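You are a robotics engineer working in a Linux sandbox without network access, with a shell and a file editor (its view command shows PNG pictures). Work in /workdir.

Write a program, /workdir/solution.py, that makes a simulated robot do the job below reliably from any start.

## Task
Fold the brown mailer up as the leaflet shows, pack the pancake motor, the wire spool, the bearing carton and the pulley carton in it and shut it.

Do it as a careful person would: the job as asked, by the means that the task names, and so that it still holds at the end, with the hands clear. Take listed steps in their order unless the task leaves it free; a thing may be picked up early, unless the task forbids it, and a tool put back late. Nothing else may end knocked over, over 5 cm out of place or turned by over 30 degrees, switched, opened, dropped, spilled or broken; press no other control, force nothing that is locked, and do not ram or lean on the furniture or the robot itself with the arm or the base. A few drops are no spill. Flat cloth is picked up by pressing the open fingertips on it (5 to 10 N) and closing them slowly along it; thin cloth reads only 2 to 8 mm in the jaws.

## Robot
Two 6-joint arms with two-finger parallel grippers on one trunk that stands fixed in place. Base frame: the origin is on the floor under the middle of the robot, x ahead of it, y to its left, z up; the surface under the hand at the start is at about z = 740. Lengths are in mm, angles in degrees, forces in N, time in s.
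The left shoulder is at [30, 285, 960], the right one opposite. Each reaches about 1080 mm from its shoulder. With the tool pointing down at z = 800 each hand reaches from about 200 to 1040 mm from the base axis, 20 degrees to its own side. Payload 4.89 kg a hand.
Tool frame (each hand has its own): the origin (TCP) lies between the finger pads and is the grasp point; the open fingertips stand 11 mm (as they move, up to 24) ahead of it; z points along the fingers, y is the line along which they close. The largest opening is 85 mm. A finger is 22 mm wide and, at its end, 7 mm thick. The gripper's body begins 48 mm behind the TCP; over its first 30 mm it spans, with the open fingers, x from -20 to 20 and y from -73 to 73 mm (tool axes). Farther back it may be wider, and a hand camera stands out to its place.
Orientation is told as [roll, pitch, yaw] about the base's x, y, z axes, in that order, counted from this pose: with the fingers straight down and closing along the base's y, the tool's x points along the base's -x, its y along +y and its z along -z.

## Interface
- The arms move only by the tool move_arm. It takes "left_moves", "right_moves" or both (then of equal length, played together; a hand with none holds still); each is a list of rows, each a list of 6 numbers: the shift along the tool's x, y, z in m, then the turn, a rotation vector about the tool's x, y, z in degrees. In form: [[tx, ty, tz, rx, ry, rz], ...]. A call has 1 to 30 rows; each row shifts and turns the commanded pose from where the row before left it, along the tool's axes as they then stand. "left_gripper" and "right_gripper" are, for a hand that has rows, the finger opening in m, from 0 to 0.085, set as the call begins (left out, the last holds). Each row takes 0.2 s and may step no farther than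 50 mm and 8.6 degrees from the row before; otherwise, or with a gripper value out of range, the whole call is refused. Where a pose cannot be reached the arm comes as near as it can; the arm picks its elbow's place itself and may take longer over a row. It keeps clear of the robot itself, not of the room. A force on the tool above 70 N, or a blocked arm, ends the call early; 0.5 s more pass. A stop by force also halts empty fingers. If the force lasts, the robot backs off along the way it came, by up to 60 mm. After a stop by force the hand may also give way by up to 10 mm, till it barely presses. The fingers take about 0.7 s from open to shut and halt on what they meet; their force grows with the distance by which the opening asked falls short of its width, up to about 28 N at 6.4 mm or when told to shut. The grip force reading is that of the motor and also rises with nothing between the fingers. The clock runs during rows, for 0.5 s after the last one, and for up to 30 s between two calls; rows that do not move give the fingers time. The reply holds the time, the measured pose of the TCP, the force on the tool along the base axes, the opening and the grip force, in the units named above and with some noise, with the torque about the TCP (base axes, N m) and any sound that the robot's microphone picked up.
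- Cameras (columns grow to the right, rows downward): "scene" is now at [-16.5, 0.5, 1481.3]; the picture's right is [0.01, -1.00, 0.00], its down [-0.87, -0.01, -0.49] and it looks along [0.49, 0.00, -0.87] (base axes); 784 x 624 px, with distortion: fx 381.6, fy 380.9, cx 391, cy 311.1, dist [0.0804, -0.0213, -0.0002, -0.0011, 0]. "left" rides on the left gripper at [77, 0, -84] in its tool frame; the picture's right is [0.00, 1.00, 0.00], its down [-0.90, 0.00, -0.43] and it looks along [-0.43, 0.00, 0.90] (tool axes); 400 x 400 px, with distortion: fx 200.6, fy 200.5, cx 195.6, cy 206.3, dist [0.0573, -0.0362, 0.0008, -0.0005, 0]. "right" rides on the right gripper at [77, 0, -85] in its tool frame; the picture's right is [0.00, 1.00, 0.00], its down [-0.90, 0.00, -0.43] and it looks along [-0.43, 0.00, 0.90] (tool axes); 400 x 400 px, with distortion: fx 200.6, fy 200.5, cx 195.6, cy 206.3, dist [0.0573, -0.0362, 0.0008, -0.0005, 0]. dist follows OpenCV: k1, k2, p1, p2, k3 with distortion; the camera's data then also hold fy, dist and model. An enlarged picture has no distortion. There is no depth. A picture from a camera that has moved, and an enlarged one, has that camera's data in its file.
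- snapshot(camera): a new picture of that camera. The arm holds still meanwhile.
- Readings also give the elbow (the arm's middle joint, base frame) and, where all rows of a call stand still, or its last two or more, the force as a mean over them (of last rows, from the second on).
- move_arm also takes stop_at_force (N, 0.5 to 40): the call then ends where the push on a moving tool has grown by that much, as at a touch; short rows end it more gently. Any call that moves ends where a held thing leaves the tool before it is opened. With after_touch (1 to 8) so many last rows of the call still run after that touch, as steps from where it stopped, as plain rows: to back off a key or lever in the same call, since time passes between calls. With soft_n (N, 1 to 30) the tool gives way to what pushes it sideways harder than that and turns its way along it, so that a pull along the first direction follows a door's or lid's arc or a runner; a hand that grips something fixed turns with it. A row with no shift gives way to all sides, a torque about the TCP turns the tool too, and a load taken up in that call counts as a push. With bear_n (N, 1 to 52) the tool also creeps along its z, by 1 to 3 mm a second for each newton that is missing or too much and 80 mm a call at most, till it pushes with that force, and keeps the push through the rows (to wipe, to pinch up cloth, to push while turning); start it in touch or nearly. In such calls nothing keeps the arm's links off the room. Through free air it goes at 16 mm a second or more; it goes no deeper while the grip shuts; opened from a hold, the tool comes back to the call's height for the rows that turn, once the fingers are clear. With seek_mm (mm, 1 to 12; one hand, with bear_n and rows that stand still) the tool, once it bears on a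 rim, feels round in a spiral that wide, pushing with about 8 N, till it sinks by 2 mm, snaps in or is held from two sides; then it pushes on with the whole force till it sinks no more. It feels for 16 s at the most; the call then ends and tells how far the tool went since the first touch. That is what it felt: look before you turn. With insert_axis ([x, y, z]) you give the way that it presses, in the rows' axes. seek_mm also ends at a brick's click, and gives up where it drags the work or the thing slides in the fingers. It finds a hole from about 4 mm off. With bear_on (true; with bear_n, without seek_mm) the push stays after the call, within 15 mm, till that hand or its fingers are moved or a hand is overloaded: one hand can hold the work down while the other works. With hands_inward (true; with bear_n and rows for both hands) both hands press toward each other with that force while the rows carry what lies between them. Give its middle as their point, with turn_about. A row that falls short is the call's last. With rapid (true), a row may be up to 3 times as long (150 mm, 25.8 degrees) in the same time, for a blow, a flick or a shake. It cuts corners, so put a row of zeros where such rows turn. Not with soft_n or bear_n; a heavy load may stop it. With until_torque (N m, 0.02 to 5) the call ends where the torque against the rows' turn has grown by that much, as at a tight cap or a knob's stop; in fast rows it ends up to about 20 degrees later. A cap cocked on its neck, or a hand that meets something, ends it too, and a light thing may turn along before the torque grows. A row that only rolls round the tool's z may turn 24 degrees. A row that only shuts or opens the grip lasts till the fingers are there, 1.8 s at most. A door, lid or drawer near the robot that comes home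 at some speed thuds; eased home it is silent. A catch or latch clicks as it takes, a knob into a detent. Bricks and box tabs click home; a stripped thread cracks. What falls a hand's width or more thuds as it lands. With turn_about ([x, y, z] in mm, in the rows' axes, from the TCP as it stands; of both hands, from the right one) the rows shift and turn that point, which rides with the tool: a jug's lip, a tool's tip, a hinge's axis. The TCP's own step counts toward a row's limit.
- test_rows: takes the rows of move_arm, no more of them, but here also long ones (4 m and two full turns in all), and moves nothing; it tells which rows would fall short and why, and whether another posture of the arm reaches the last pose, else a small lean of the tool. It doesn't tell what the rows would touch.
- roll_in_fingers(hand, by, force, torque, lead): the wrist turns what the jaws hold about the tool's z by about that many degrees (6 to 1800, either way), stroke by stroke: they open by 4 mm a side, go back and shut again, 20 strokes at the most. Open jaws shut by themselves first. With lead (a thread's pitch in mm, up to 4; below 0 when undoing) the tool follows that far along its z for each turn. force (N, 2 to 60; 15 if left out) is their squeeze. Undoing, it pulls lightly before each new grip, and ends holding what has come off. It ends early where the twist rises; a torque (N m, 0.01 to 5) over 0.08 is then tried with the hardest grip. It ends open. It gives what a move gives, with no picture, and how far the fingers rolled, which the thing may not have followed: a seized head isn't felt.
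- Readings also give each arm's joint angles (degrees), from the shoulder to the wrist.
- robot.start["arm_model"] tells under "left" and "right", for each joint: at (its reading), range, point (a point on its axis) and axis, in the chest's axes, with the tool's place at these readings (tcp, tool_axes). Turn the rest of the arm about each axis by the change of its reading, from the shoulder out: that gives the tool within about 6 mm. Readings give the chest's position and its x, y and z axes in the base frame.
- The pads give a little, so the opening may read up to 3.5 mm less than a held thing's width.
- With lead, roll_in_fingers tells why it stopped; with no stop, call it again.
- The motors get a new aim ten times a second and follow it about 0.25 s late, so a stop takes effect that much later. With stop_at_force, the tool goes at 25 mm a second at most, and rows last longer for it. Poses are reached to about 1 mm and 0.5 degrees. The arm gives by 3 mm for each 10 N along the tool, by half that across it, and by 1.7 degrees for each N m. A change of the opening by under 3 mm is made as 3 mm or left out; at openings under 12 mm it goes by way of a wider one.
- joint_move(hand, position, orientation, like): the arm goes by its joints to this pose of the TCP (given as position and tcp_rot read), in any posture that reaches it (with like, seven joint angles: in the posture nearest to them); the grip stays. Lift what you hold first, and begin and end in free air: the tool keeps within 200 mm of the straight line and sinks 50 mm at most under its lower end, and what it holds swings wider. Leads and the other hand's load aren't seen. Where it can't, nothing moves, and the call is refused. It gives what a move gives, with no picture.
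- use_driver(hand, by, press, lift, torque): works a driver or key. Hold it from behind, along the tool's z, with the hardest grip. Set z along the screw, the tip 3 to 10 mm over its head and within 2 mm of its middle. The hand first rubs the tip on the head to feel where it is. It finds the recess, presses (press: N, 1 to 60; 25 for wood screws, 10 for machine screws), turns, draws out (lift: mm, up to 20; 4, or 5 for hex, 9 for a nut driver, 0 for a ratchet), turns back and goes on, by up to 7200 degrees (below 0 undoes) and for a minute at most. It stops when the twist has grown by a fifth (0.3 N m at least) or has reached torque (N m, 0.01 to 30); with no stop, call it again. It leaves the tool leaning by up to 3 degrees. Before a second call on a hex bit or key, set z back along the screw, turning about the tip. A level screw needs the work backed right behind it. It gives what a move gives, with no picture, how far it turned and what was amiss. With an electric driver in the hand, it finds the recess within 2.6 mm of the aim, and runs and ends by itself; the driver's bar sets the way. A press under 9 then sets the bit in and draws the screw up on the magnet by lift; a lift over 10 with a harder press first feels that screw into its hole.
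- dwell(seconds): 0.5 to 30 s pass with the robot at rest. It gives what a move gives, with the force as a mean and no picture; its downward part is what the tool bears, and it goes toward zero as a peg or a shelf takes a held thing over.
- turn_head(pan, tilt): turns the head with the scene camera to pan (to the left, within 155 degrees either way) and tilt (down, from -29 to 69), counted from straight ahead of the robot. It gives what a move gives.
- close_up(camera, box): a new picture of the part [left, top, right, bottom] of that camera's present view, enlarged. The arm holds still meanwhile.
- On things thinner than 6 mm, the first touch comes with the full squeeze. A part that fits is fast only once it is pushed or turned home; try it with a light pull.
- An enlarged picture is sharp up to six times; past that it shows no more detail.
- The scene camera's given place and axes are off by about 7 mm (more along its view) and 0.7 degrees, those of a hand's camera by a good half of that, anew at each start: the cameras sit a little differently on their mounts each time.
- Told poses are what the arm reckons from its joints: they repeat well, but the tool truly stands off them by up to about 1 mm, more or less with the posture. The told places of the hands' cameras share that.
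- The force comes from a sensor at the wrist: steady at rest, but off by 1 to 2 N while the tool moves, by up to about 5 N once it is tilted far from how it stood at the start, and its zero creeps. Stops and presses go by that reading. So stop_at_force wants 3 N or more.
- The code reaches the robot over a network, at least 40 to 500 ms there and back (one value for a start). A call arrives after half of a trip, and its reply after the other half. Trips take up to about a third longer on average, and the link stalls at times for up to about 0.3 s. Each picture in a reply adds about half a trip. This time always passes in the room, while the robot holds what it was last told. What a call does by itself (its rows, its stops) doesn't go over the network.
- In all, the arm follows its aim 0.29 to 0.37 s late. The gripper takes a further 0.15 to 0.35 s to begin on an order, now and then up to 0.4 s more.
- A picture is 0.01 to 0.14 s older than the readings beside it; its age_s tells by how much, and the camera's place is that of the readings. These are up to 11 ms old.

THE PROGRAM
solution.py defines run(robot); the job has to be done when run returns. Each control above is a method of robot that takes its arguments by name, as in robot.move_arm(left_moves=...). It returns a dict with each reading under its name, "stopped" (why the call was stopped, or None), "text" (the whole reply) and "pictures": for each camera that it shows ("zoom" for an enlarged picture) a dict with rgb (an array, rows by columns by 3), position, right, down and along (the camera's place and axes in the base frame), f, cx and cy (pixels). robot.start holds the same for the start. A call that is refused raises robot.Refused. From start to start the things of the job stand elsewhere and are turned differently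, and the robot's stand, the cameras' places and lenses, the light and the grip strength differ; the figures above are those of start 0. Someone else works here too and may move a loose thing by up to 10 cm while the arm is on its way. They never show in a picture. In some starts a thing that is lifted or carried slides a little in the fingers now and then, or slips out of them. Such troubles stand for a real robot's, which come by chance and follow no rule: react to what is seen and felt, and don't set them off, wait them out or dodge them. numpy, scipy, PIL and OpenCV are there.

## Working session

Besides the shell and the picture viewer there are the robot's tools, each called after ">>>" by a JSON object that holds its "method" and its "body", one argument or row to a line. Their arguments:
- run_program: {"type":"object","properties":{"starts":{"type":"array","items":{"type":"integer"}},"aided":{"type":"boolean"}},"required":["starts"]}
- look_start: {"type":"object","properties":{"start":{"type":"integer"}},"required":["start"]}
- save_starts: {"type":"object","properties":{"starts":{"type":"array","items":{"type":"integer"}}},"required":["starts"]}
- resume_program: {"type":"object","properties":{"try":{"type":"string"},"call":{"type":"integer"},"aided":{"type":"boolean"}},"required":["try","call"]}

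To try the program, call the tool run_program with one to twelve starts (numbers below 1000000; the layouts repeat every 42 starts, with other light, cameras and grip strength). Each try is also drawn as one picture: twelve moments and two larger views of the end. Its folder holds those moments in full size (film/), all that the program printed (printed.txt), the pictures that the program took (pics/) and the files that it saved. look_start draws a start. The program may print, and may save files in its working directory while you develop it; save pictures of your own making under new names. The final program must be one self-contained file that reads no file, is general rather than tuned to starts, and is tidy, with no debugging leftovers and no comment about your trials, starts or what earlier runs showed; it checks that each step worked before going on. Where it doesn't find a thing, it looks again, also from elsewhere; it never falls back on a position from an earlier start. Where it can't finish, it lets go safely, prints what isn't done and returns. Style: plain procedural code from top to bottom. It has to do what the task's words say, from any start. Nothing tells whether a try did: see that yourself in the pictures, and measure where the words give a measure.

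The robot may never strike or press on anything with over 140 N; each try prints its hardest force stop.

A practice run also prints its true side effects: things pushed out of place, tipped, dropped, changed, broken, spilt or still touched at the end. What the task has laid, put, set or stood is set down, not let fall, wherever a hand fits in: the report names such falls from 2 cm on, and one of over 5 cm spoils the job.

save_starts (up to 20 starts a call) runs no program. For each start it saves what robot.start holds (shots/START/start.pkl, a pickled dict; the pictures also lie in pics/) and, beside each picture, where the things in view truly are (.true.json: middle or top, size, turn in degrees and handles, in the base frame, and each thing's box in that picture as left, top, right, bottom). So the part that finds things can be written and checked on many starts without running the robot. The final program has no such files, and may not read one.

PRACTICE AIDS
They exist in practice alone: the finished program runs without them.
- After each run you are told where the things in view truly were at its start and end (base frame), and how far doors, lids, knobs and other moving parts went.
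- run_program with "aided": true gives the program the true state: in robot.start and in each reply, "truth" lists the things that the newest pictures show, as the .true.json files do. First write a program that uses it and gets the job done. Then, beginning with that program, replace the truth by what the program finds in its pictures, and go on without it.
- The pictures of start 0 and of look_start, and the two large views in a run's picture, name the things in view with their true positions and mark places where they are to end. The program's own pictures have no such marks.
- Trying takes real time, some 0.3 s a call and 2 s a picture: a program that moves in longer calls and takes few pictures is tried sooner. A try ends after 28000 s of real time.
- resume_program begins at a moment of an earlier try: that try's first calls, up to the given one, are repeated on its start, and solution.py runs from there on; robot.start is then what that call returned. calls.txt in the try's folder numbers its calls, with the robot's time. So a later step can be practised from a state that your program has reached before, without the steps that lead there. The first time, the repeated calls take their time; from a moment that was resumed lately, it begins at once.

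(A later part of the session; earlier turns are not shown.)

```bash
cd /workdir && cat m2.py | head -420
```

```text
# ---------------------------------------------------------------- folding

def hold(hand, point, cam, lean, newton=38, above=(0, 0, 100), top=3):
    """Press the mailer down with the shut fingers, after a last look at it."""
    def touch():
        return at((*point, top + bulge((0, 0, -1), cam, lean)), cam, lean)

    go({hand: moved(touch(), above)}, {hand: 0})
    if above[2] >= 70:
        look(hand)
    go({hand: [moved(touch(), above), moved(touch(), (0, 0, 6))]})
    idle = force(hand)
    c, s = cs(lean[1])
    give = -vec(*(cs(lean[0]) * s * c * .13), .3 * c * c + .17 * s * s)  # the arm's, per newton
    go({hand: moved(touch(), give * newton)}, step=5)
    for _ in range(2):
        lacking = newton - (force(hand) - idle)[2]
        if lacking > 5:
            shift(hand, give * lacking, step=5)
    require(newton - 15 < (force(hand) - idle)[2] < newton + 20, 'the hand did not come down on the mailer')


def lift(hand, crease, out, length, cam):
    """Raise a flat flap by rubbing a pad up its edge, then hook the fingertip under it.

    Gives the function that places this fingertip by the flap's angle and the distance from its crease.
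    """
    def finger(angle, radius, behind=2, lower=0):
        return at(arc(crease, out, angle, radius, behind) - (0, 0, lower), cam, (out, 4.5), pad(cam, out, 60))

    go({hand: finger(0, length + 8, -90)}, {hand: 60})
    look(hand)
    go({hand: [finger(0, length + 8, -70), finger(0, length + 8, -5)]})
    idle = force(hand)
    radius, angle = length - 3.5, 0
    go({hand: [finger(0, length + 3, 2.3), finger(0, radius)]}, step=3)
    while angle < 40:
        push = (force(hand) - idle) @ vec(*(cs(out) * cs(angle)[0]), cs(angle)[1])
        if angle and push < 2:
            break
        radius += np.clip((push - 12) / 3.5, -2, 2)
        angle += 10
        go({hand: [finger(angle - 5, radius), finger(angle, radius)]}, step=5)
    go({hand: [finger(angle, length + 6), finger(angle / 2, length + 10), finger(0, length + 8, 0)]}, step=20)
    go({hand: [finger(a, length - 3, 1.5, 9) for a in (12, 24, 36, 48, 60)] + [finger(70, length - 3, 1.5, 15)]}, step=9)
    return finger


def pinch(hand):
    go({}, {hand: 0}, wait=3)
    require(1.5 < gap(hand) < 8, 'the fingers missed the card')


def fold_front():
    def pusher(angle):
        upright = arc((50, -56.5), -90, angle, 58, 1.5) - (0, 0, 12)
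        return at(upright if angle <= 90 else arc((50, -56.5), -90, angle, 46, 1.5), 0, (0, 6), flank(0, 90))

    S['doubts'] = {'front': (0, 100)}
    park(R)
    hold(L, (-25, 20), -180, (110, 25))
    if S['box']['front'] < 25:
        finger = lift(R, (35, -56.5), -90, 58, 0)
        go({R: [finger(45, 58, 1.5, 9), finger(20, 68, 1.5), finger(20, 68, 1.5, -50)]}, step=30)
    go({R: [moved(pusher(28), (0, -14, 50)), moved(pusher(28), (0, -14, 0))]}, {R: 0})
    go({R: [pusher(angle) for angle in np.linspace(28, 174, 13)]}, step=14)
    dwell(6)
    go({R: [pusher(angle) for angle in (150, 125, 100, 80)] + [moved(pusher(80), (0, -5, 60))]})
    shift(L, (0, 0, 100))
    park(L)
    expect({'front': 91}, 4)
    expect({'left front ear': -44, 'right front ear': -44}, 10)
    go({R: at((35, -56.5, 130), 0)}, {R: 40})
    verify(R, 80, 'the front wall did not stay up')


def carry(goal):
    """Slide the mailer by its front wall to a place on the table."""
    S['doubts'] = {}
    go({R: at((35, -56.5, 130), 0)}, {R: 40})
    look(R)
    go({R: [at((35, -56.5, 90), 0), at((35, -56.5, 28), 0)]})
    pinch(R)
    shift(R, (0, 0, 2))
    go({R: [at((35, -56.5, w), 0, frame=goal) for w in (30, 28)]}, step=20)
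    S['box'].update(zip(('x', 'y', 'yaw'), goal))
    go({}, {R: 40}, wait=2)
    go({R: at((35, -56.5, 130), 0)})
    look(R)
    require(np.all(np.abs(np.subtract(box_frame(), goal)) < (15, 15, 6)), 'the mailer slid from the fingers')


def raise_lid():
    """Take the tuck flap and pull the lid and the back wall up by it."""
    def by_tuck(angle):
        return at(arc((-15, 56.5), 90, angle, 167.5 - 4.5 * min(1, angle / 25)) + (0, 0, 20), -180)

    hold(R, (30, 135), 0, (-50, 27))
    lift(L, (-15, 224), 90, 52, -180)
    go({L: at((-15, 224, 21.5), -180)}, {L: 0}, step=6, wait=2)
    pinch(L)
    shift(R, (0, 0, 50))
    go({R: at((10, 20, 80), -60, (-75, 20))})
    hold(R, (10, -10), -90, (-75, 18), above=(0, 0, 40))
    go({L: [by_tuck(angle) for angle in np.linspace(8, 89, 8)]}, step=15)
    dwell(4)
    held = gap(L) > 1.5
    go({L: [by_tuck(70), by_tuck(50)]}, step=25)
    go({}, {L: 60}, wait=2)
    shift(L, (0, 0, 45))
    require(held, 'the tuck flap slid from the fingers')


def fold_back():
    """Push the back wall far over from behind; the holding hand bends the lid back on the way."""
    def behind(v, w, lean):
        return at((-5, v, w), -180, (90, lean), flank(-180, -90))

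    def pusher(angle):
        return behind(*arc((0, 56.5), 90, angle, 49, 1.5)[1:], 48)

    def presser(angle, lean):
        return at(arc((-5, 56.5), 90, angle, 46, 1.5), -180, (90, lean))

    S['doubts'] = {'back': (0, 100)}
    if S['box']['back'] < 50:
        raise_lid()
    else:
        hold(R, (10, -10), -90, (-75, 18))
    go({L: [behind(215, 195, 10), behind(205, 130, 30), behind(150, 55, 48), behind(112, 28, 48)]}, {L: 0})
    go({L: [pusher(angle) for angle in (*range(38, 111, 12), 120, 130, 140, 146)]}, step=12)
    dwell(3)
    go({R: [moved(S['cmd'][R], (3, -10, 40)), moved(S['cmd'][R], (40, -25, 90)), at((200, -20, 170), -60, (-30, 10))]}, step=20)
    go({L: [presser(150, 38), presser(160, 28), presser(172, 20)]}, step=6)
    dwell(6)
    go({L: [presser(150, 35), presser(130, 45), pusher(100), pusher(75), behind(150, 60, 45), behind(190, 110, 40)]}, step=25)
    go({L: at((-120, 170, 220), -150, (120, 25)), R: at((60, -70, 150), 0)}, {R: 40})
    S['box']['x'] -= 15
    expect({'back': 89}, 4)
    expect({'lid': -21, 'tuck': 5}, 5)
    expect({'left back ear': -32, 'right back ear': -32}, 10)
    verify(R, 75, 'the back wall did not stay up')


def hold_base(hand, other):
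    """Unless this hand does so already, let it hold the base down in the box while the other goes to a pose."""
    su = SIDE[hand]
    if S['holder'] == (hand, 'base'):
        return
    if S['holder']:
        shift(S['holder'][0], (0, 0, 120))
    go({OTHER[hand]: other, hand: at((55 * su, 0, 130), -90 + 90 * su, (90 - 90 * su, 10))})
    hold(hand, (45 * su, 0), -90 + 90 * su, (90 - 90 * su, 14), above=(0, 0, 120))
    S['holder'] = hand, 'base'


def sweep_ear(hand, sv):
    su = SIDE[hand]

    def finger(angle, back=0):
        c, s = cs(angle)
        along, inward = vec(su * c, -sv * s, 0), vec(-su * s, -sv * c, 0)
        toward = su * (np.interp(angle, (-60, 20), (54, 45)) if sv > 0 else 30), sv * np.interp(angle, (0, 150), (4, -16))
        lean = np.degrees(np.arctan2(toward[1], toward[0])), np.hypot(*toward)
        crease = vec(su * 90, sv * 57.5, np.interp(angle, (0, 60), (14, 18)))
        return at(crease + 38 * along - (1.5 + bulge(inward, -90, lean)) * inward, -90, lean, (0, 0, 24 + back))

    go({hand: [moved(finger(-62, back), (0, 18 if sv > 0 else -6, 0)) for back in (75, 0)] + [finger(-62)]}, {hand: 0})
    go({hand: [finger(angle) for angle in np.linspace(-50, 155, 15)]}, step=14)
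    dwell(5)
    go({hand: [finger(angle) for angle in (130, 105, 80, 65)] + [finger(65, 110)]}, step=25)


def fold_ears(hand):
    su = SIDE[hand]
    S['doubts'] = {hand + ' back ear': (-48, 88), hand + ' front ear': (-48, 88)}
    hold_base(OTHER[hand], at((220 * su, 105, 120), -100, (90 - 90 * su, 45)))
    sweep_ear(hand, 1)
    sweep_ear(hand, -1)
    expect(dict.fromkeys(S['doubts'], 88))
    go({hand: at((190 * su, 0, 120), -90)}, {hand: 50})
    verify(hand, 60, 'an ear did not stay in')


def side_pad(hand, point, lean, opening=50):
    """The pose with the outer finger's pad at a point (distance from the middle, ..., height) beside the box."""
    su = SIDE[hand]
    return at((su * point[0], 0, point[-1]), -90, (90 - 90 * su, lean), pad(-90, 90 - 90 * su, opening))


def raise_side(hand):
    """Lift a side flap's end, scoop the flap upright and start the crease at the top of its wall."""
    su, length = SIDE[hand], 120.2

    def flap(angle, radius, lean=4.5, behind=2):
        return side_pad(hand, arc((93.3, 0), 0, angle, radius, behind), lean)

    def end(angle, more=0):
        return side_pad(hand, arc((155, 0), 0, angle, radius - 61.7 + more, 2), 4.5 + angle / 3)

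    def top(angle, distance, lean):
        return side_pad(hand, arc((93.3, 0), 0, angle, distance, 1.5) + (0, 0, 58), lean)

    S['doubts'] = {hand + ' outer': (0, 80)}
    hold_base(OTHER[hand], at((215 * su, 0, 110), -90))
    go({hand: [flap(0, length + 8, behind=-70), flap(0, length + 8, behind=-5)]}, {hand: 50})
    idle, radius = force(hand), length - 3
    go({hand: [flap(0, length + 3, behind=2.3), flap(0, radius)]}, step=3)
    for _ in range(3):
        excess = (force(hand) - idle)[0] * su - 9
        if abs(excess) > 2:
            radius += np.clip(excess / 3.5, -2.5, 2.5)
            go({hand: flap(0, radius)}, step=3)
    go({hand: [end(angle, -angle / 30) for angle in range(7, 43, 7)]}, step=5, wait=5)
    go({hand: [end(36, 3), end(28, 10), flap(3, length + 10, 15), flap(0, length + 8, 20, -1.5)]}, step=15)
    go({hand: [flap(0, radius, 24, -2), flap(5, radius - 2, 36), flap(12, radius - 5, 48)]}, step=6)
    go({hand: [flap(20, radius - 8, 52), flap(30, radius - 16, 52)]}, step=8)
    go({hand: [flap(45, 92, 50), flap(65, 84, 45), flap(80, 82, 45), flap(93, 82, 45)]}, step=12)
    go({hand: [top(110, 25, 40), top(130, 26, 30), top(150, 27, 15), top(170, 29, 2)]}, step=7)
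    dwell(3)
    go({hand: [top(150, 28, 10), top(120, 32, 20), flap(75, 92, 30), flap(60, 100, 35), side_pad(hand, (175, 125), 45)]}, step=20)
    expect({hand + ' outer': 52, hand + ' top': 30, hand + ' inner': 10}, 6)
    verify(hand, 35, 'the side flap did not come up')


def roll_side(hand):
    """Roll the inner wall over the ears between the two fingers, then press its tabs into their slots."""
    su, walls = SIDE[hand], (hand + ' outer', hand + ' top', hand + ' inner')

    def fingers(u, w, lean, opening=40):
        return side_pad(hand, (u, w), lean, opening)

    S['doubts'], S['clicks'] = {hand + ' outer': (30, 90)}, 0
    hold_base(OTHER[hand], fingers(190, 125, 45))
    go({hand: [fingers(190, 80, 55), fingers(175, 45, 60)]}, {hand: 40})
    go({hand: [fingers(130, 45, 60), fingers(110, 45, 60), fingers(95, 45, 58)]}, step=12)
    go({hand: [fingers(94, 44, 25), fingers(94, 40, 10), fingers(94.5, 30, 0)]}, step=6)
    go({hand: fingers(94.5, 16, 0, 27)}, {hand: 27}, step=6)
    go({hand: [fingers(94.8, 18, 0, 20), fingers(94.8, 20, 0, 14), fingers(94.8, 22, 0, 9), fingers(94.8, 24, 0, 9)]}, {hand: 0}, step=6, wait=2)
    require(gap(hand) < 12, 'the inner wall jammed')
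    go({}, {hand: 30}, wait=1)
    go({hand: at((su * 88, 0, 85), -90)})
    go({hand: at((su * 88, 0, 70), -90)}, {hand: 0}, wait=2)
    go({hand: at((su * 88, 0, 49), -90)}, step=4, wait=3)
    go({hand: [at((su * 88, 0, 100), -90), at((su * 130, 0, 140), -90)]})
    expect(dict(zip(walls, (89.5, 93, 87))))
    verify(hand, 80, 'the side wall did not stay up')
    require(S['clicks'], 'the tabs did not click in')


# ---------------------------------------------------------------- packing

# name: height, place in the box, camera's side, height of the fingertips, lean toward the front
ITEMS = {
    'wire spool': (18, (2, 24), -90, 6, 16),
    'bearing carton': (18, (2, -21), -90, 6, 0),
    'pancake motor': (27, (-49, 0), 0, 10, 0),
    'pulley carton': (20, (50, 0), 0, 7, 0),
}


def spot_items(view):
    """The spares that a hand's camera shows in full, by name: frame along the long side, footprint, height of the floor."""
    red, blue = view['red'], view['blue']
    colours = {'bearing carton': (blue > .33) & (red < .1), 'pulley carton': (red + blue < -.22) & (red > .1),
               'wire spool': (red > .6) & (blue > 0)}
    mask = (~view['mat'] & ~view['card'] & (view['light'] > .25)).astype(np.uint8)
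    for colour in colours.values():
        for contour in cv2.findContours(colour.astype(np.uint8), cv2.RETR_EXTERNAL, cv2.CHAIN_APPROX_SIMPLE)[0]:
            cv2.fillConvexPoly(mask, cv2.convexHull(contour), 1)
    mask = cv2.morphologyEx(cv2.morphologyEx(mask, cv2.MORPH_CLOSE, np.ones((3, 3))), cv2.MORPH_OPEN, np.ones((5, 5)))
    found = {}
    for contour in cv2.findContours(mask[:228], cv2.RETR_EXTERNAL, cv2.CHAIN_APPROX_NONE)[0]:
        if contour.min() < 1 or np.any(contour.max(axis=(0, 1)) > (398, 226)):
            continue
        body = cv2.fillConvexPoly(np.zeros_like(mask), cv2.convexHull(contour), 1)
        around = cv2.dilate(body, np.ones((25, 25))) > body
        outline = cv2.convexHull(unproject(view, contour, TABLE + 28).astype(np.float32))
        shares = {name: colour[body > 0].mean() for name, colour in colours.items()}
        name = max(shares, key=shares.get)
        if shares[name] < .05:
            name = 'wire spool' if cv2.contourArea(outline) < .87 * np.prod(cv2.minAreaRect(outline)[1]) else 'pancake motor'
        floor = 0 if view['card'][around].mean() < .35 else 3 if in_box(outline.mean(axis=(0, 1))) else 9
        middle, size, yaw = cv2.minAreaRect(unproject(view, contour, TABLE + floor + ITEMS[name][0]).astype(np.float32))
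        if 26 < max(size) < 66 and min(size) > (14 if name in colours else 24) and mask[body > 0].mean() > .85:
            found[name] = (*middle, yaw + 90 * (size[1] > size[0])), sorted(size, reverse=True), floor
    return found


def in_box(point):
    return np.all(np.abs(local(vec(*point, 0))[:2]) < (86, 56))


def overhead(point, heading, height=150):
    """The pose that has the right hand's camera straight above a point."""
    return vec(*(vec(*point) - 77 * cs(heading)), TABLE + height - 55, heading, 0, 0)


def find_item(name):
    """Look for a spare from several places, then view it from straight above, turned as it is to be taken."""
    cam = ITEMS[name][2]
    for spot in ((310, -180), (360, -30), (290, -280), (440, -200), (420, 190), (250, -80)):
        go({R: overhead(spot, -180, 250)}, {R: 85})
        for attempt in range(4):
            view = picture(R)
            item = spot_items(view).get(name)
            if not item:
                break
            (x, y, yaw), size, floor = item
            yaw = -90 if name == 'wire spool' else wrapped(yaw, -90, 90 if size[1] > .85 * size[0] else 180)
            if attempt and np.hypot(*(view['position'][:2] - (x, y))) < 12:
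                return (x, y, yaw), size, floor
            go({R: overhead((x, y), yaw + cam, 160)})
    raise RuntimeError(f'the {name} was not seen')


def pack(name):
    height, place, cam, depth, lean = ITEMS[name]

    def grasp(point, frame=None):
        return at(point, cam, (-90, lean), (0, 0, tip(width)), frame=frame)

    S['doubts'] = {}
    if S['holder']:
        shift(S['holder'][0], (0, 0, 120))
        S['holder'] = None
    go({L: at((-200, -30, 150), -180, (180, 20)), R: at((200, -20, 150), -60)}, {L: 85})
    frame, size, floor = find_item(name)
    later = [item[1] for item in list(ITEMS.values())[list(ITEMS).index(name) + 1:]]
    if in_box(frame[:2]) and all(np.hypot(*(local(vec(*frame))[:2] - other)) > 42 for other in later):
        return
    width = size[cam == 0]
    go({R: [grasp((0, 0, floor + 65), frame), grasp((0, 0, floor + depth), frame)]}, {R: width + 18}, step=25)
    go({}, {R: width - 11}, wait=2)
    require(abs(gap(R) - width) < 8, 'the fingers missed it')
    width = S['load'] = gap(R)
    clear = depth + (72 if in_box(frame[:2]) else 45)
    go({R: [grasp((0, 0, clear), frame), grasp((185, -10, clear))]})
    look(L)
    go({R: [grasp((160, -10, depth + 74)), grasp((*place, depth + 74))]})
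    require(loaded(), 'it slipped from the fingers')
    go({R: grasp((*place, depth + 12))}, step=20)
    go({R: grasp((*place, depth + 2.5))}, step=4)
    S['load'] = None
    go({}, {R: width + 7}, wait=2)
    go({R: grasp((*place, 110))}, step=25)
    view = picture(R)
    top = np.array([at((place[0] + du, place[1] + dv, 3 + height), 0, spot=(0, 0, 0))[:3] for du in (-6, 0, 6) for dv in (-6, 0, 6)])
    require(sample(view['card'], project(view, top)).mean() < .5, 'it does not lie at its place')


# ---------------------------------------------------------------- shutting

def on_tuck(hand, opening, bend, distance):
    """The pose that has the tuck flap between the fingers, so far from its crease."""
    su, tilt = SIDE[hand], 90 - opening + bend
    point = on_lid(-45 * su, 109.5, 0, opening) + distance * vec(0, -cs(tilt)[1], cs(tilt)[0])
    return at(point, -90 + 90 * su, (90 - 90 * su, 22), tilt=tilt)


def hold_lid(hand):
    """Hold the open lid by its tuck flap, unless this hand does so already."""
    def over(distance):
        return on_tuck(hand, 180 - S['box']['back'] - S['box']['lid'], S['box']['tuck'], distance)

    if S['holder'] == (hand, 'lid'):
        return
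    go({hand: [over(110), over(75)]}, {hand: 70})
    look(hand)
    go({hand: [over(70), over(14)]}, step=25)
    pinch(hand)
    go({hand: on_tuck(hand, 107, 2, 10)}, step=3)
    S['holder'] = hand, 'lid'


def hold_wall():
    """Hold the box by pressing on its right wall, unless the right hand does so already."""
    if S['holder'] != (R, 'wall'):
        hold(R, (97.8, -15), 0, (0, 26), 28, (30, 0, 70), 54)
        S['holder'] = R, 'wall'


def fold_wing(hand):
    su, holder = SIDE[hand], OTHER[hand]
    lean = 90 - 90 * su, 68

    def finger(angle, back=0):
        c, s = cs(angle)
        along, inward = (on_lid(u, 0, n, 107) - on_lid(0, 0, 0, 107) for u, n in ((su * c, s), (-su * s, c)))
        point = on_lid(su * 82, 60, 0, 107) + 36 * along - (1.5 + bulge(inward, -90, lean, -17)) * inward
        return at(point, -90, lean, (0, 0, 24 + back), -17)

    S['doubts'] = {hand + ' wing': (0, 100)}
    go({holder: at((-150 * su, 90, 310), -90 - 90 * su, (90 + 90 * su, 22))})
    go({hand: at((250 * su, 90, 200), -90, (lean[0], 55))})
    hold_lid(holder)
    go({hand: [finger(-20, 90), finger(-20)]}, {hand: 0})
    go({hand: [finger(angle) for angle in np.linspace(-8, 166, 15)]}, step=12)
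    dwell(6)
    go({hand: [finger(angle) for angle in (140, 115, 90, 75)] + [finger(75, 90)]}, step=25)
    expect({hand + ' wing': 99})
    verify(hand, 60, 'the wing did not stay in')
    if holder == R:
        go({}, {R: 60}, wait=2)
        go({R: [on_tuck(R, 111, 5, 110), at((150, 100, 300), 0, (0, 22))]})
        S['holder'] = None


def fold_tuck():
    S['doubts'] = {'tuck': (0, 90)}
    hold_lid(L)
    hold_wall()
    go({L: [on_tuck(L, *angles, 14) for angles in ((112, 10), (122, 30), (130, 55), (134, 80), (134, 100), (134, 116))]}, step=12)
    dwell(5)
    held = gap(L) > 1.5
    go({L: [on_tuck(L, 128, 90, 14), on_tuck(L, 118, 64, 14)]}, step=15)
    go({}, {L: 30}, wait=2)
    go({L: on_tuck(L, 118, 64, 85)})
    expect({'lid': -24, 'tuck': 64}, 5)
```

```bash
cd /workdir && cat m2.py | tail -n +421; cat dev.py; cat mk.py
```

```text
    require(held, 'the tuck flap slid from the fingers')


def lower_lid():
    def finger(opening):
        return at(on_lid(0, 92, -1.5, opening), -180, (90, np.interp(opening, (40, 120), (0, 30))), flank(-180, -90))

    S['doubts'] = {'lid': (-24, 80)}
    hold_wall()
    go({L: [at((-30, 20, 290), -180, (180, 15)), at((-20, 150, 230), -180, (120, 15))]}, {L: 0})
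    go({L: [finger(opening) for opening in (127, 115, 100, 88, 80)]}, step=20)
    go({L: [finger(opening) for opening in (72, 64, 56)]}, step=8)
    go({L: [finger(opening) for opening in (48, 40, 30, 22)]}, step=15)
    dwell(4)
    go({L: [finger(35), finger(50), finger(65), moved(finger(65), (0, 15, 50))]}, step=25)
    expect({'lid': 35}, 6)
    verify(L, 15, 'the lid did not stay down')


def tuck_in():
    """With one fingertip on the lid and one on the tuck flap, steer the flap in behind the front wall; press it home."""
    def astride(opening, bend, back=0):
        tilt = 90 - opening + bend
        c, s = cs(tilt)
        point = on_lid(0, 109.5, 0, opening) + 30 * vec(0, -s, c) + 1.5 * vec(0, c, s)
        return at(point, -180, spot=pad(-180, -90, 52, back), tilt=np.degrees(np.arcsin(30 * cs(bend)[1] / 52)) - opening)

    S['doubts'] = {'lid': (20, 92), 'tuck': (50, 90)}
    hold_wall()
    go({L: astride(55, 60, 45)}, {L: 52}, wait=1)
    go({L: [astride(*angles) for angles in ((55, 60), (46, 62), (40, 70), (38, 85), (36, 100), (35, 118), (32, 120),
                                            (26, 118), (20, 114), (15, 108))]}, step=7)
    go({L: [at((0, v, w), -180, spot=pad(-180, 90, 52)) for v, w in ((-12, 74), (-20, 66), (-22, 58))]}, step=5)
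    go({L: at((0, -40, 95), -180)})
    go({}, {L: 0}, wait=2)
    go({L: at((0, -40, 54), -180)}, step=5)
    dwell(6)
    go({L: at((-20, -60, 150), -180)}, {L: 60})
    expect({'lid': 90, 'tuck': 88}, 2)
    verify(L, 80, 'the lid did not stay shut')


# ---------------------------------------------------------------- the job

STEPS = [
    ('find the mailer', find_mailer),
    ('fold the front wall up', fold_front),
    ('make room behind the mailer', carry, NEAR),
    ('fold the back wall up', fold_back),
    ('make room in front of the mailer', carry, FAR),
    ('fold the left ears in', fold_ears, L),
    ('fold the right ears in', fold_ears, R),
    ('raise the right side wall', raise_side, R),
    ('roll the right side wall in', roll_side, R),
    ('raise the left side wall', raise_side, L),
    ('roll the left side wall in', roll_side, L),
    *[('pack the ' + name, pack, name) for name in ITEMS],
    ('fold the left wing in', fold_wing, L),
    ('fold the right wing in', fold_wing, R),
    ('fold the tuck flap', fold_tuck),
    ('lower the lid', lower_lid),
    ('tuck the lid in', tuck_in),
]


def begin(robot):
    S.update(robot=robot, reply=robot.start, holder=None, load=None, clicks=0, doubts={}, tint={},
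             fix={camera: np.zeros(6) for camera in ('scene', *HANDS)},
             box={'x': 350, 'y': 150, 'yaw': -90, **dict.fromkeys(PANELS, 0)}, spread={'x': 10, 'y': 10, 'yaw': 4})
    S['cmd'] = {hand: measured(hand, -180) for hand in HANDS}


def let_go():
    """Set down what is carried, free both hands of the card, draw them back along their fingers and park them."""
    if loaded():
        spot, heading = at((185, -10, 0), 0)[:2], S['cmd'][R][3]
        go({R: [moved(S['cmd'][R], (0, 0, 80)), vec(*spot, TABLE + 110, heading, 0, 0), vec(*spot, TABLE + 45, heading, 0, 0)]})
        go({R: vec(*spot, TABLE + 28, heading, 0, 0)}, step=4)
    S['holder'] = S['load'] = None
    pinching = {hand: gap(hand) + 12 for hand in HANDS if 1.5 < gap(hand) < 50}
    if pinching:
        go({}, pinching, wait=2)
    go({h: S['cmd'][h] - vec(*attitude(S['cmd'][h])[:, 2], 0, 0, 0) * 90 for h in HANDS if S['cmd'][h][2] < PARK[h][2] + 60}, step=25)
    park(L, R)


def survey():
    """After a mishap, see from above how the mailer now stands."""
    go({R: at((60, -70, 250), -90)}, {R: 85})
    look(R, S['doubts'])
    park(R)


def attempt(what, action, *arguments):
    try:
        action(*arguments)
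        return True
    except (RuntimeError, S['robot'].Refused) as trouble:
        print(f'Trying to {what}: {trouble}.')
        return False


def run(robot):
    begin(robot)
    for number, step in enumerate(STEPS):
        for tries_left in reversed(range(TRIES)):
            if attempt(*step):
                break
            attempt('let go', let_go) or attempt('let go', let_go)
            if not tries_left:
                print('Not done: ' + '; '.join(what for what, *_ in STEPS[number:]) + '.')
                return
            if number:
                attempt('see how the mailer stands', survey)
    attempt('let go', let_go) or attempt('let go', let_go)
    print('The mailer is folded, packed and shut.')

# ---- dev layer
import pickle, traceback
np.set_printoptions(suppress=True, precision=1, linewidth=200)
SHORT={'front wall':'front','back wall':'back','tuck flap':'tuck'}
def tname(n):
    n=n.replace('brown mailer ',''); n=SHORT.get(n,n)
    return n.replace('lid wing','wing').replace('outer wall','outer').replace('wall top','top').replace('inner wall','inner')
def ab(n): return ''.join(w[0] for w in n.split()).upper() if ' ' in n else n
PACKS=('ws','bc','pm','pc')
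class Spy:
    def __init__(s,r): s.r=r; s.start=r.start; s.Refused=r.Refused; s.truth=[]; s.log=open('moves.txt','w'); s.pics=[]
    def __getattr__(s,name):
        def f(**k):
            r=getattr(s.r,name)(**k); s.truth=r.get('truth') or s.truth
            if 'left_position' in r:
                S['reply']=r; t=f"{r['time_s']:.1f} {S.get('step')} {name[:4]}"
                for h in HANDS:
                    p=measured(h,0); t+=f" |{h[0]}{local(p[:3]+attitude(p)[:,2]*tip(r[h+'_opening']))} F{force(h)} o{gap(h):.1f}"
                ex=[l[:150] for l in r['text'].split('\n') if l.startswith(('stopped','heard')) or 'reach' in l]
                print(t,' '.join(f"{ab(tname(x['name']))}={x['now']:.0f}" for x in s.truth if abs(x.get('now',0))>1.5),' '.join(f"{ab(x['name'])}{local(vec(*x['centre']))}y{x['yaw']:.0f}t{x['tilt']:.0f}" for x in s.truth if x['name'] in ITEMS and S.get('step') in PACKS),ex or '',file=s.log,flush=True)
                if ex: LOG('  !!',r['time_s'],ex)
            else: s.pics.append(r['text'][-120:])
            return r
        return f
OUT=open('log.txt','w')
def LOG(*a): print(*a,file=OUT,flush=True)
LOOKS=[]
_match=match
def match(view,doubts):
    prior=dict(S['box']); q,box=_match(view,doubts); T={tname(t['name']):t for t in S['robot'].truth}; m=T.get('brown mailer')
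    s=f"  look#{len(S['robot'].pics)} q{q:.2f} d{vec(*[box[k]-prior[k] for k in ('x','y','yaw')])}"
    if m: s+=f" err{vec(box['x'],box['y'],box['yaw'])-(*m['centre'][:2],m['yaw'])}"
    for n in PANELS:
        if S['spread'].get(n) or n in (doubts or ()): s+=f" {ab(n)}={box[n]:.0f}"+(f"/{T[n]['now']:.0f}" if n in T else '')
    LOG(s); LOOKS.append(dict(n=len(S['robot'].pics),step=S.get('step'),prior=prior,spread=dict(S['spread']),doubts=doubts,fix=dict(S['fix']),truth=T,box=box,q=q)); pickle.dump(LOOKS,open('looks.pkl','wb'))
    return q,box
_spot=spot_items
def spot_items(view):
    f=_spot(view); T={t['name']:t for t in S['robot'].truth}; s=f"  spot#{len(S['robot'].pics)}"
    for n,(fr,size,floor) in f.items():
        if S['step'][:2].upper()!=ab(n): continue
        s+=f" {vec(*size)}f{floor}"
        if n in T: s+=f"e{vec(fr[0]-T[n]['centre'][0],fr[1]-T[n]['centre'][1],0 if n=='wire spool' else wrapped(fr[2]-T[n]['yaw'],0,90))}"
        else: s+=f"?{vec(*fr)}"
    LOG(s); return f
def mark(name):
    pickle.dump((S['reply']['time_s'],{k:v for k,v in S.items() if k not in ('robot','reply')}),open(f'mark_{name}.pkl','wb'))
SHORTS=dict(zip([s[0] for s in STEPS],globals().get('NAMES') or 'find front near back far earsL earsR sideR rollR sideL rollL ws bc pm pc wingL wingR tuck lid shut'.split()))
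SEEN={}
class Until(Exception): pass
_attempt=attempt
def attempt(what,action,*a):
    n=SHORTS.get(what) or what.split()[0]
    if S.get('step')==globals().get('UNTIL','') and n in SHORTS.values() and n!=S['step']: raise Until
    SEEN[n]=SEEN.get(n,0)+1; S['step']=n; mark(n+(str(SEEN[n]) if SEEN[n]>1 else '')); LOG('==',n,round(S['reply']['time_s']))
    def f(*a):
        try: action(*a)
        except RuntimeError as e:
            LOG('  FAIL',e,[f'{t.name}:{t.lineno}' for t in traceback.extract_tb(e.__traceback__)][1:-1]); picture('scene'); raise
    r=_attempt(what,f,*a)
    if n=='find': LOG('  fix',S['fix'][L],S['fix'][R])
    return r
_run,_begin=run,begin
def begin(robot):
    _begin(robot)
    if RESUME: S.update(pickle.loads(RESUME[1])[1]); S['step']=None
def run(robot):
    if RESUME: STEPS[:]=[('',lambda:0)]*(RESUME[0]!='find')+STEPS[list(SHORTS.values()).index(RESUME[0].rstrip('23')):]; SHORTS['']='resume'
    try: _run(Spy(robot))
    except Until: picture('scene')
#!/usr/bin/env python3
"""mk.py file.py [run mark] : builds solution.py; with run+mark prints the resume call"""
import sys,glob,pickle,re
src=''.join(open('/workdir/'+f).read()+'\n' for f in sys.argv[1].split(','))
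res='RESUME = None\n'
if len(sys.argv)>2:
    d=glob.glob(f'/workdir/runs/'+(sys.argv[2] if '_' in sys.argv[2] else f'{int(sys.argv[2]):03d}_*'))[0]
    b=open(f'{d}/mark_{sys.argv[3]}.pkl','rb').read();t=pickle.loads(b)[0]
    L=[l.split() for l in open(d+'/calls.txt') if l[0].isdigit()]
    c=min((l for l in L if l[3] in ('move_arm','dwell')),key=lambda l:abs(float(l[1])-t))
    print('resume',d.split('/')[-1],'call',c[0],'t',t,c[1])
    res=f'RESUME = ({sys.argv[3]!r}, {b!r})\n'
open('/workdir/solution.py','w').write(res+src)
```

```bash
cd /workdir && cat mock.py; cat vt.py
```

```text
"""Kinematic stand-in: checks joint limits, reach and arm-arm clearance of solution.py"""
import numpy as np,pickle,sys,json,os
from scipy.spatial.transform import Rotation as Rot
IDX=[0,1,3,4,5,6]
class Arm:
    def __init__(s,m):
        s.q0=np.array(m['at'])[IDX];s.rng=np.array(m['range'])[IDX];s.P=np.array(m['point'])[IDX]+[0,0,960];s.A=np.array(m['axis'])[IDX];s.A/=np.linalg.norm(s.A,axis=1)[:,None]
        s.t=np.array(m['tcp'])+[0,0,960];s.R=Rot.from_matrix(np.array(m['tool_axes']).T).as_matrix();s.q=s.q0.copy()
    def fk(s,q):
        R=np.eye(3);t=np.zeros(3);P=[];A=[]
        for i in range(6):
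            P.append(R@s.P[i]+t);A.append(R@s.A[i])
            Q=Rot.from_rotvec(s.A[i]*np.radians(q[i]-s.q0[i])).as_matrix();t=t+R@(s.P[i]-Q@s.P[i]);R=R@Q
        return R@s.t+t,R@s.R,np.array(P),np.array(A)
    def ik(s,p,R):
        for k in range(25):
            t,Q,P,A=s.fk(s.q);e=np.r_[p-t,200*Rot.from_matrix(R@Q.T).as_rotvec()]
            if np.linalg.norm(e)<.2:break
            J=np.r_[np.cross(A,t-P).T,200*A.T];s.q=s.q+np.degrees(J.T@np.linalg.solve(J@J.T+25*np.eye(6),e))
        return np.linalg.norm(e)
    def spheres(s,o):
        t,R,P,A=s.fk(s.q);out=[]
        def cap(a,b,r,n):
            for k in np.linspace(0,1,max(2,int(np.linalg.norm(b-a)/r*1.5))):out.append((*(a+(b-a)*k),r,n))
        cap(P[1],P[2]+A[1]*((P[1]-P[2])@A[1]),60,0);cap(P[2],P[3],48,1)
        d=(P[4]-P[3])/np.linalg.norm(P[4]-P[3]);cap(P[3]-d*20,P[4],45,2)
        w=P[5]-R[:,2]*100;d=(w-P[4])/100;cap(P[4]-d*20,w,45,3);cap(w-R[:,2]*20,t-R[:,2]*100,42,4)
        cap(t+R@[77,-5,-95],t+R@[77,5,-95],28,5)
        tp=np.sqrt(57.5**2-(o/2-5.7)**2)-33.2
        for g in(-1,1):
            for x in(-5,5):cap(t+R@[x,g*(o/2+5),tp-6],t+R@[x,g*(o/2+7),tp-40],7,6)
            cap(t+R@[0,g*(o/2+20),tp-50],t+R@[0,g*(50+o/8),-64-o/10+o/3.5],15,6);cap(t+R@[0,g*(o/2+7),tp-48],t+R@[0,g*15,-80],19,6)
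        return np.array(out)
NAMES=['upper','fore','w1','w2','body','cam','finger']
class Robot:
    class Refused(Exception):pass
    def __init__(s,n=0):
        s.start=pickle.load(open(f'/workdir/shots/{n}/start.pkl','rb'));s.start['truth']=json.load(open(f'/workdir/shots/{n}/pics/000_scene.true.json'))['things']
        s.arm={h:Arm(s.start['arm_model'][h]) for h in('left','right')};s.cmd={h:a.fk(a.q)[:2] for h,a in s.arm.items()};s.o={'left':85,'right':85};s.t=0;s.n=0;s.check=None
    def reply(s):
        r={'stopped':None,'text':'time_s','time_s':s.t,'pictures':s.start['pictures'],'truth':[]}
        for h,a in s.arm.items():
            p,R=s.cmd[h];r[h+'_position']=list(p);r[h+'_tcp_rot']=list(Rot.from_matrix(R@np.diag([-1,1,-1])).as_euler('xyz',degrees=True));r[h+'_contact_force']=[0,0,0];r[h+'_torque']=[0,0,0];r[h+'_opening']=s.o[h];r[h+'_grasp_force']=0
            r[h+'_joint angles']=list(np.insert(a.q,2,0))
        return r
    def move_arm(s,**k):
        s.n+=1;bad={};n=len(k.get('left_moves') or k['right_moves']);kw=k;rows=n
        for h in s.arm:
            if h+'_gripper' in k:s.o[h]=k[h+'_gripper']*1000
        near=(1e9,)
        for i in range(n):
            for h,a in s.arm.items():
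                if h+'_moves' not in k:continue
                w=np.array(k[h+'_moves'][i]);p,R=s.cmd[h]
                assert np.linalg.norm(w[:3])<=.05 and np.linalg.norm(w[3:])<=8.6,w
                s.cmd[h]=p+R@w[:3]*1000,R@Rot.from_rotvec(w[3:],degrees=True).as_matrix()
                q=a.q.copy();e=a.ik(*s.cmd[h])
                if e>1:bad[h+' reach']=round(e)
                if np.abs(a.q-q).max()>25:bad[h+' fast']=round(np.abs(a.q-q).max())
                for j in range(6):
                    if not a.rng[j,0]+4<a.q[j]<a.rng[j,1]-4:bad[f'{h} j{j}']=round(a.q[j])
                if not 15<abs(a.q[4])<165:bad[h+' wrist singular']=round(a.q[4])
            L,Q=(s.arm[h].spheres(s.o[h]) for h in('left','right'))
            D=np.linalg.norm(L[:,None,:3]-Q[None,:,:3],axis=2)-L[:,None,3]-Q[None,:,3];a,b=np.unravel_index(D.argmin(),D.shape)
            near=min(near,(round(D.min()),NAMES[int(L[a,4])],NAMES[int(Q[b,4])],i))
            for h,Z in(('left',L),('right',Q)):
                z=Z[Z[:,4]<6];m=(z[:,2]-z[:,3]-740).min()
                if m<10:bad[h+' table']=round(m)
                z=Z[Z[:,4]>0];m=(np.hypot(z[:,0],z[:,1])-z[:,3]-45).min()
                if m<15:bad[h+' trunk']=round(m)
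                a=Z[Z[:,4]==0];b=Z[Z[:,4]>=3];m=(np.linalg.norm(a[:,None,:3]-b[None,:,:3],axis=2)-a[:,None,3]-b[None,:,3]).min()
                if m<15:bad[h+' self']=round(m)
                lf=[t for t in s.start['truth'] if t['name']=='mailer leaflet'][0]; c,n=np.array(lf['centre'][:2]),np.radians(lf['yaw']+90)
                a=(Z[:,:2]-c)@[np.cos(n),np.sin(n)]; b=(Z[:,:2]-c)@[-np.sin(n),np.cos(n)]; kk=(Z[:,2]-Z[:,3]<1005)&(abs(b)<215+Z[:,3])
                if kk.any():
                    m=(((-108+(np.minimum(Z[:,2],1005)-740)*.45-a)*.91-Z[:,3])[kk]).min()
                    if m<10:bad[h+' leaflet']=round(m)
                if h+'_moves' in kw and G:
                    fast=np.linalg.norm(kw[h+'_moves'][i][:3])>.026
                    if i==0:s.cloud=G['placed'](G['S']['box'],CLOUD[0],CLOUD[1])
                    if i==0 or not hasattr(s,'cloud'):s.cloud=G['placed'](G['S']['box'],CLOUD[0],CLOUD[1])
                    z=Z[(Z[:,4]>1)&((Z[:,4]<6)|fast)];D2=np.linalg.norm(z[:,None,:3]-s.cloud[None],axis=2)-z[:,3:4];a,b=np.unravel_index(D2.argmin(),D2.shape)
                    key=f"{h} {NAMES[int(z[a,4])]}~{list(G['PANELS'])[CLOUD[1][b]]}"
                    if D2.min()<2:bad[key]=min(bad.get(key,9),round(D2.min()))
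        if near[0]<20:bad['arms']=near
        s.t+=rows*.2+.8
        if os.environ.get('Q'):print('  q',s.n,*[np.round(a.q) for a in s.arm.values()],near)
        if bad:print('   MOCK',G['S'].get('step'),[f.lineno for f in inspect.stack() if f.filename=='solution.py' and f.function not in ('go','shift','f')][0],bad)
        return s.reply()
    def dwell(s,seconds):s.t+=seconds;return s.reply()
    def snapshot(s,camera):
        p=dict(s.start['pictures'][camera]); s.t+=.3
        if camera!='scene':
            t,R=s.cmd[camera]; p.update(position=t+R@[77,0,-84],right=R[:,1],down=R@[-.903,0,-.43],along=R@[-.43,0,.903],mat=np.zeros((400,400),bool))
            m=G['silhouette'](p,G['S']['box']); p['rgb']=np.where(m[...,None],[150,128,100],[120,150,138]).astype(np.uint8); del p['mat']
        return {'text':'','pictures':{camera:p},'truth':s.start['truth']}
G={}
import inspect
if __name__=='__main__':
    src=open('/workdir/solution.py').read();os.chdir('/workdir/tmp');g=G;exec(compile(src,'solution.py','exec'),g);g['RESUME']=None
    P,O=g['POINTS'],g['OWNERS'];mid=np.array([P[O==n].mean(0) for n in range(O.max()+1)])[O];CLOUD=np.r_[P[::2],(P+(mid-P)*.35)[::3],(P+(mid-P)*.7)[::5]],np.r_[O[::2],O[::3],O[::5]]
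    lines=src.split('\n')
    def force(h):
        f=inspect.currentframe().f_back;l=lines[f.f_lineno-1];v=f.f_locals;n=f.f_code.co_name
        if l.strip().startswith('idle'):return np.zeros(3)
        if n=='hold':return np.array([0,0,v['newton']])
        if n=='lift':return 12*np.r_[g['cs'](v['out'])*g['cs'](v['angle'])[0],g['cs'](v['angle'])[1]]
        if n=='raise_side':return np.array([9*v['su'],0,0])
        return np.zeros(3)
    g['force']=force;g['require']=lambda *a:0
    if not os.environ.get('V'):g['match']=lambda v,d:(1,g['S']['box'])
    def fi(name,*a,**k):
        t=[t for t in r.start['truth'] if t['name']==name][0];g['go']({'right':g['overhead']((390,-180),-180,250)},{'right':85});g['go']({'right':g['overhead'](t['centre'][:2],t['yaw']+g['ITEMS'][name][2],160)});return (*t['centre'][:2],t['yaw']),t['size'][:2],9
    g['find_item']=fi
    r=Robot(int(sys.argv[1]) if len(sys.argv)>1 else 0);g['run'](r);print('total time',round(r.t),'calls',r.n)
import json,glob,time,sys,pickle
exec(open('/workdir/m1.py').read()); exec(open('/workdir/m2.py').read())
np.set_printoptions(suppress=True, precision=1, linewidth=200)
from PIL import Image
def reset(): S.update(tint={}, fix={c: np.zeros(6) for c in ('scene', *HANDS)})
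reset()
def load(f):
    p={k:(np.array(v) if isinstance(v,list) else v) for k,v in json.load(open(f[:-4]+'.json')).items()}; p['rgb']=np.array(Image.open(f).convert('RGB'))
    c=f[:-4].split('_')[-1]; return analysed(p,c)
def pics(run): return [f for f in sorted(glob.glob(f'/workdir/runs/{run}/pics/*.png')) if '/000_' not in f]
def looks(run): return {l['n']:l for l in pickle.load(open(f'/workdir/runs/{run}/looks.pkl','rb'))}
def replay(run,n):
    l=looks(run)[n]; S.update(fix=l['fix'],box=dict(l['prior']),spread=l['spread']); return load(pics(run)[n-1]),l
def overlay(v,state,k=2,reach=2.5):
    im=cv2.resize(v['rgb'],None,fx=k,fy=k,interpolation=cv2.INTER_CUBIC)
    b=cv2.resize(silhouette(v,state),None,fx=k,fy=k,interpolation=cv2.INTER_NEAREST)
    im[(cv2.dilate(b,np.ones((3,3),np.uint8))>b)]=(0,0,255)
    pts,ow,edge,n,_=outline_matches(v,state,reach)
    for p in edge: cv2.circle(im,tuple(np.round((p+.5)*k-.5).astype(int).tolist()),1,(255,0,0),-1)
    return im
def sheet(ims,cols,f='/workdir/tmp/s.png',w=None):
    h,w=(w,w) if w else ims[0].shape[:2]; W=np.zeros((h*((len(ims)+cols-1)//cols),w*cols,3),np.uint8)
    for i,m in enumerate(ims): W[i//cols*h:i//cols*h+h,i%cols*w:i%cols*w+w]=cv2.resize(m,(w,h),interpolation=cv2.INTER_AREA)
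    Image.fromarray(W).save(f)
```

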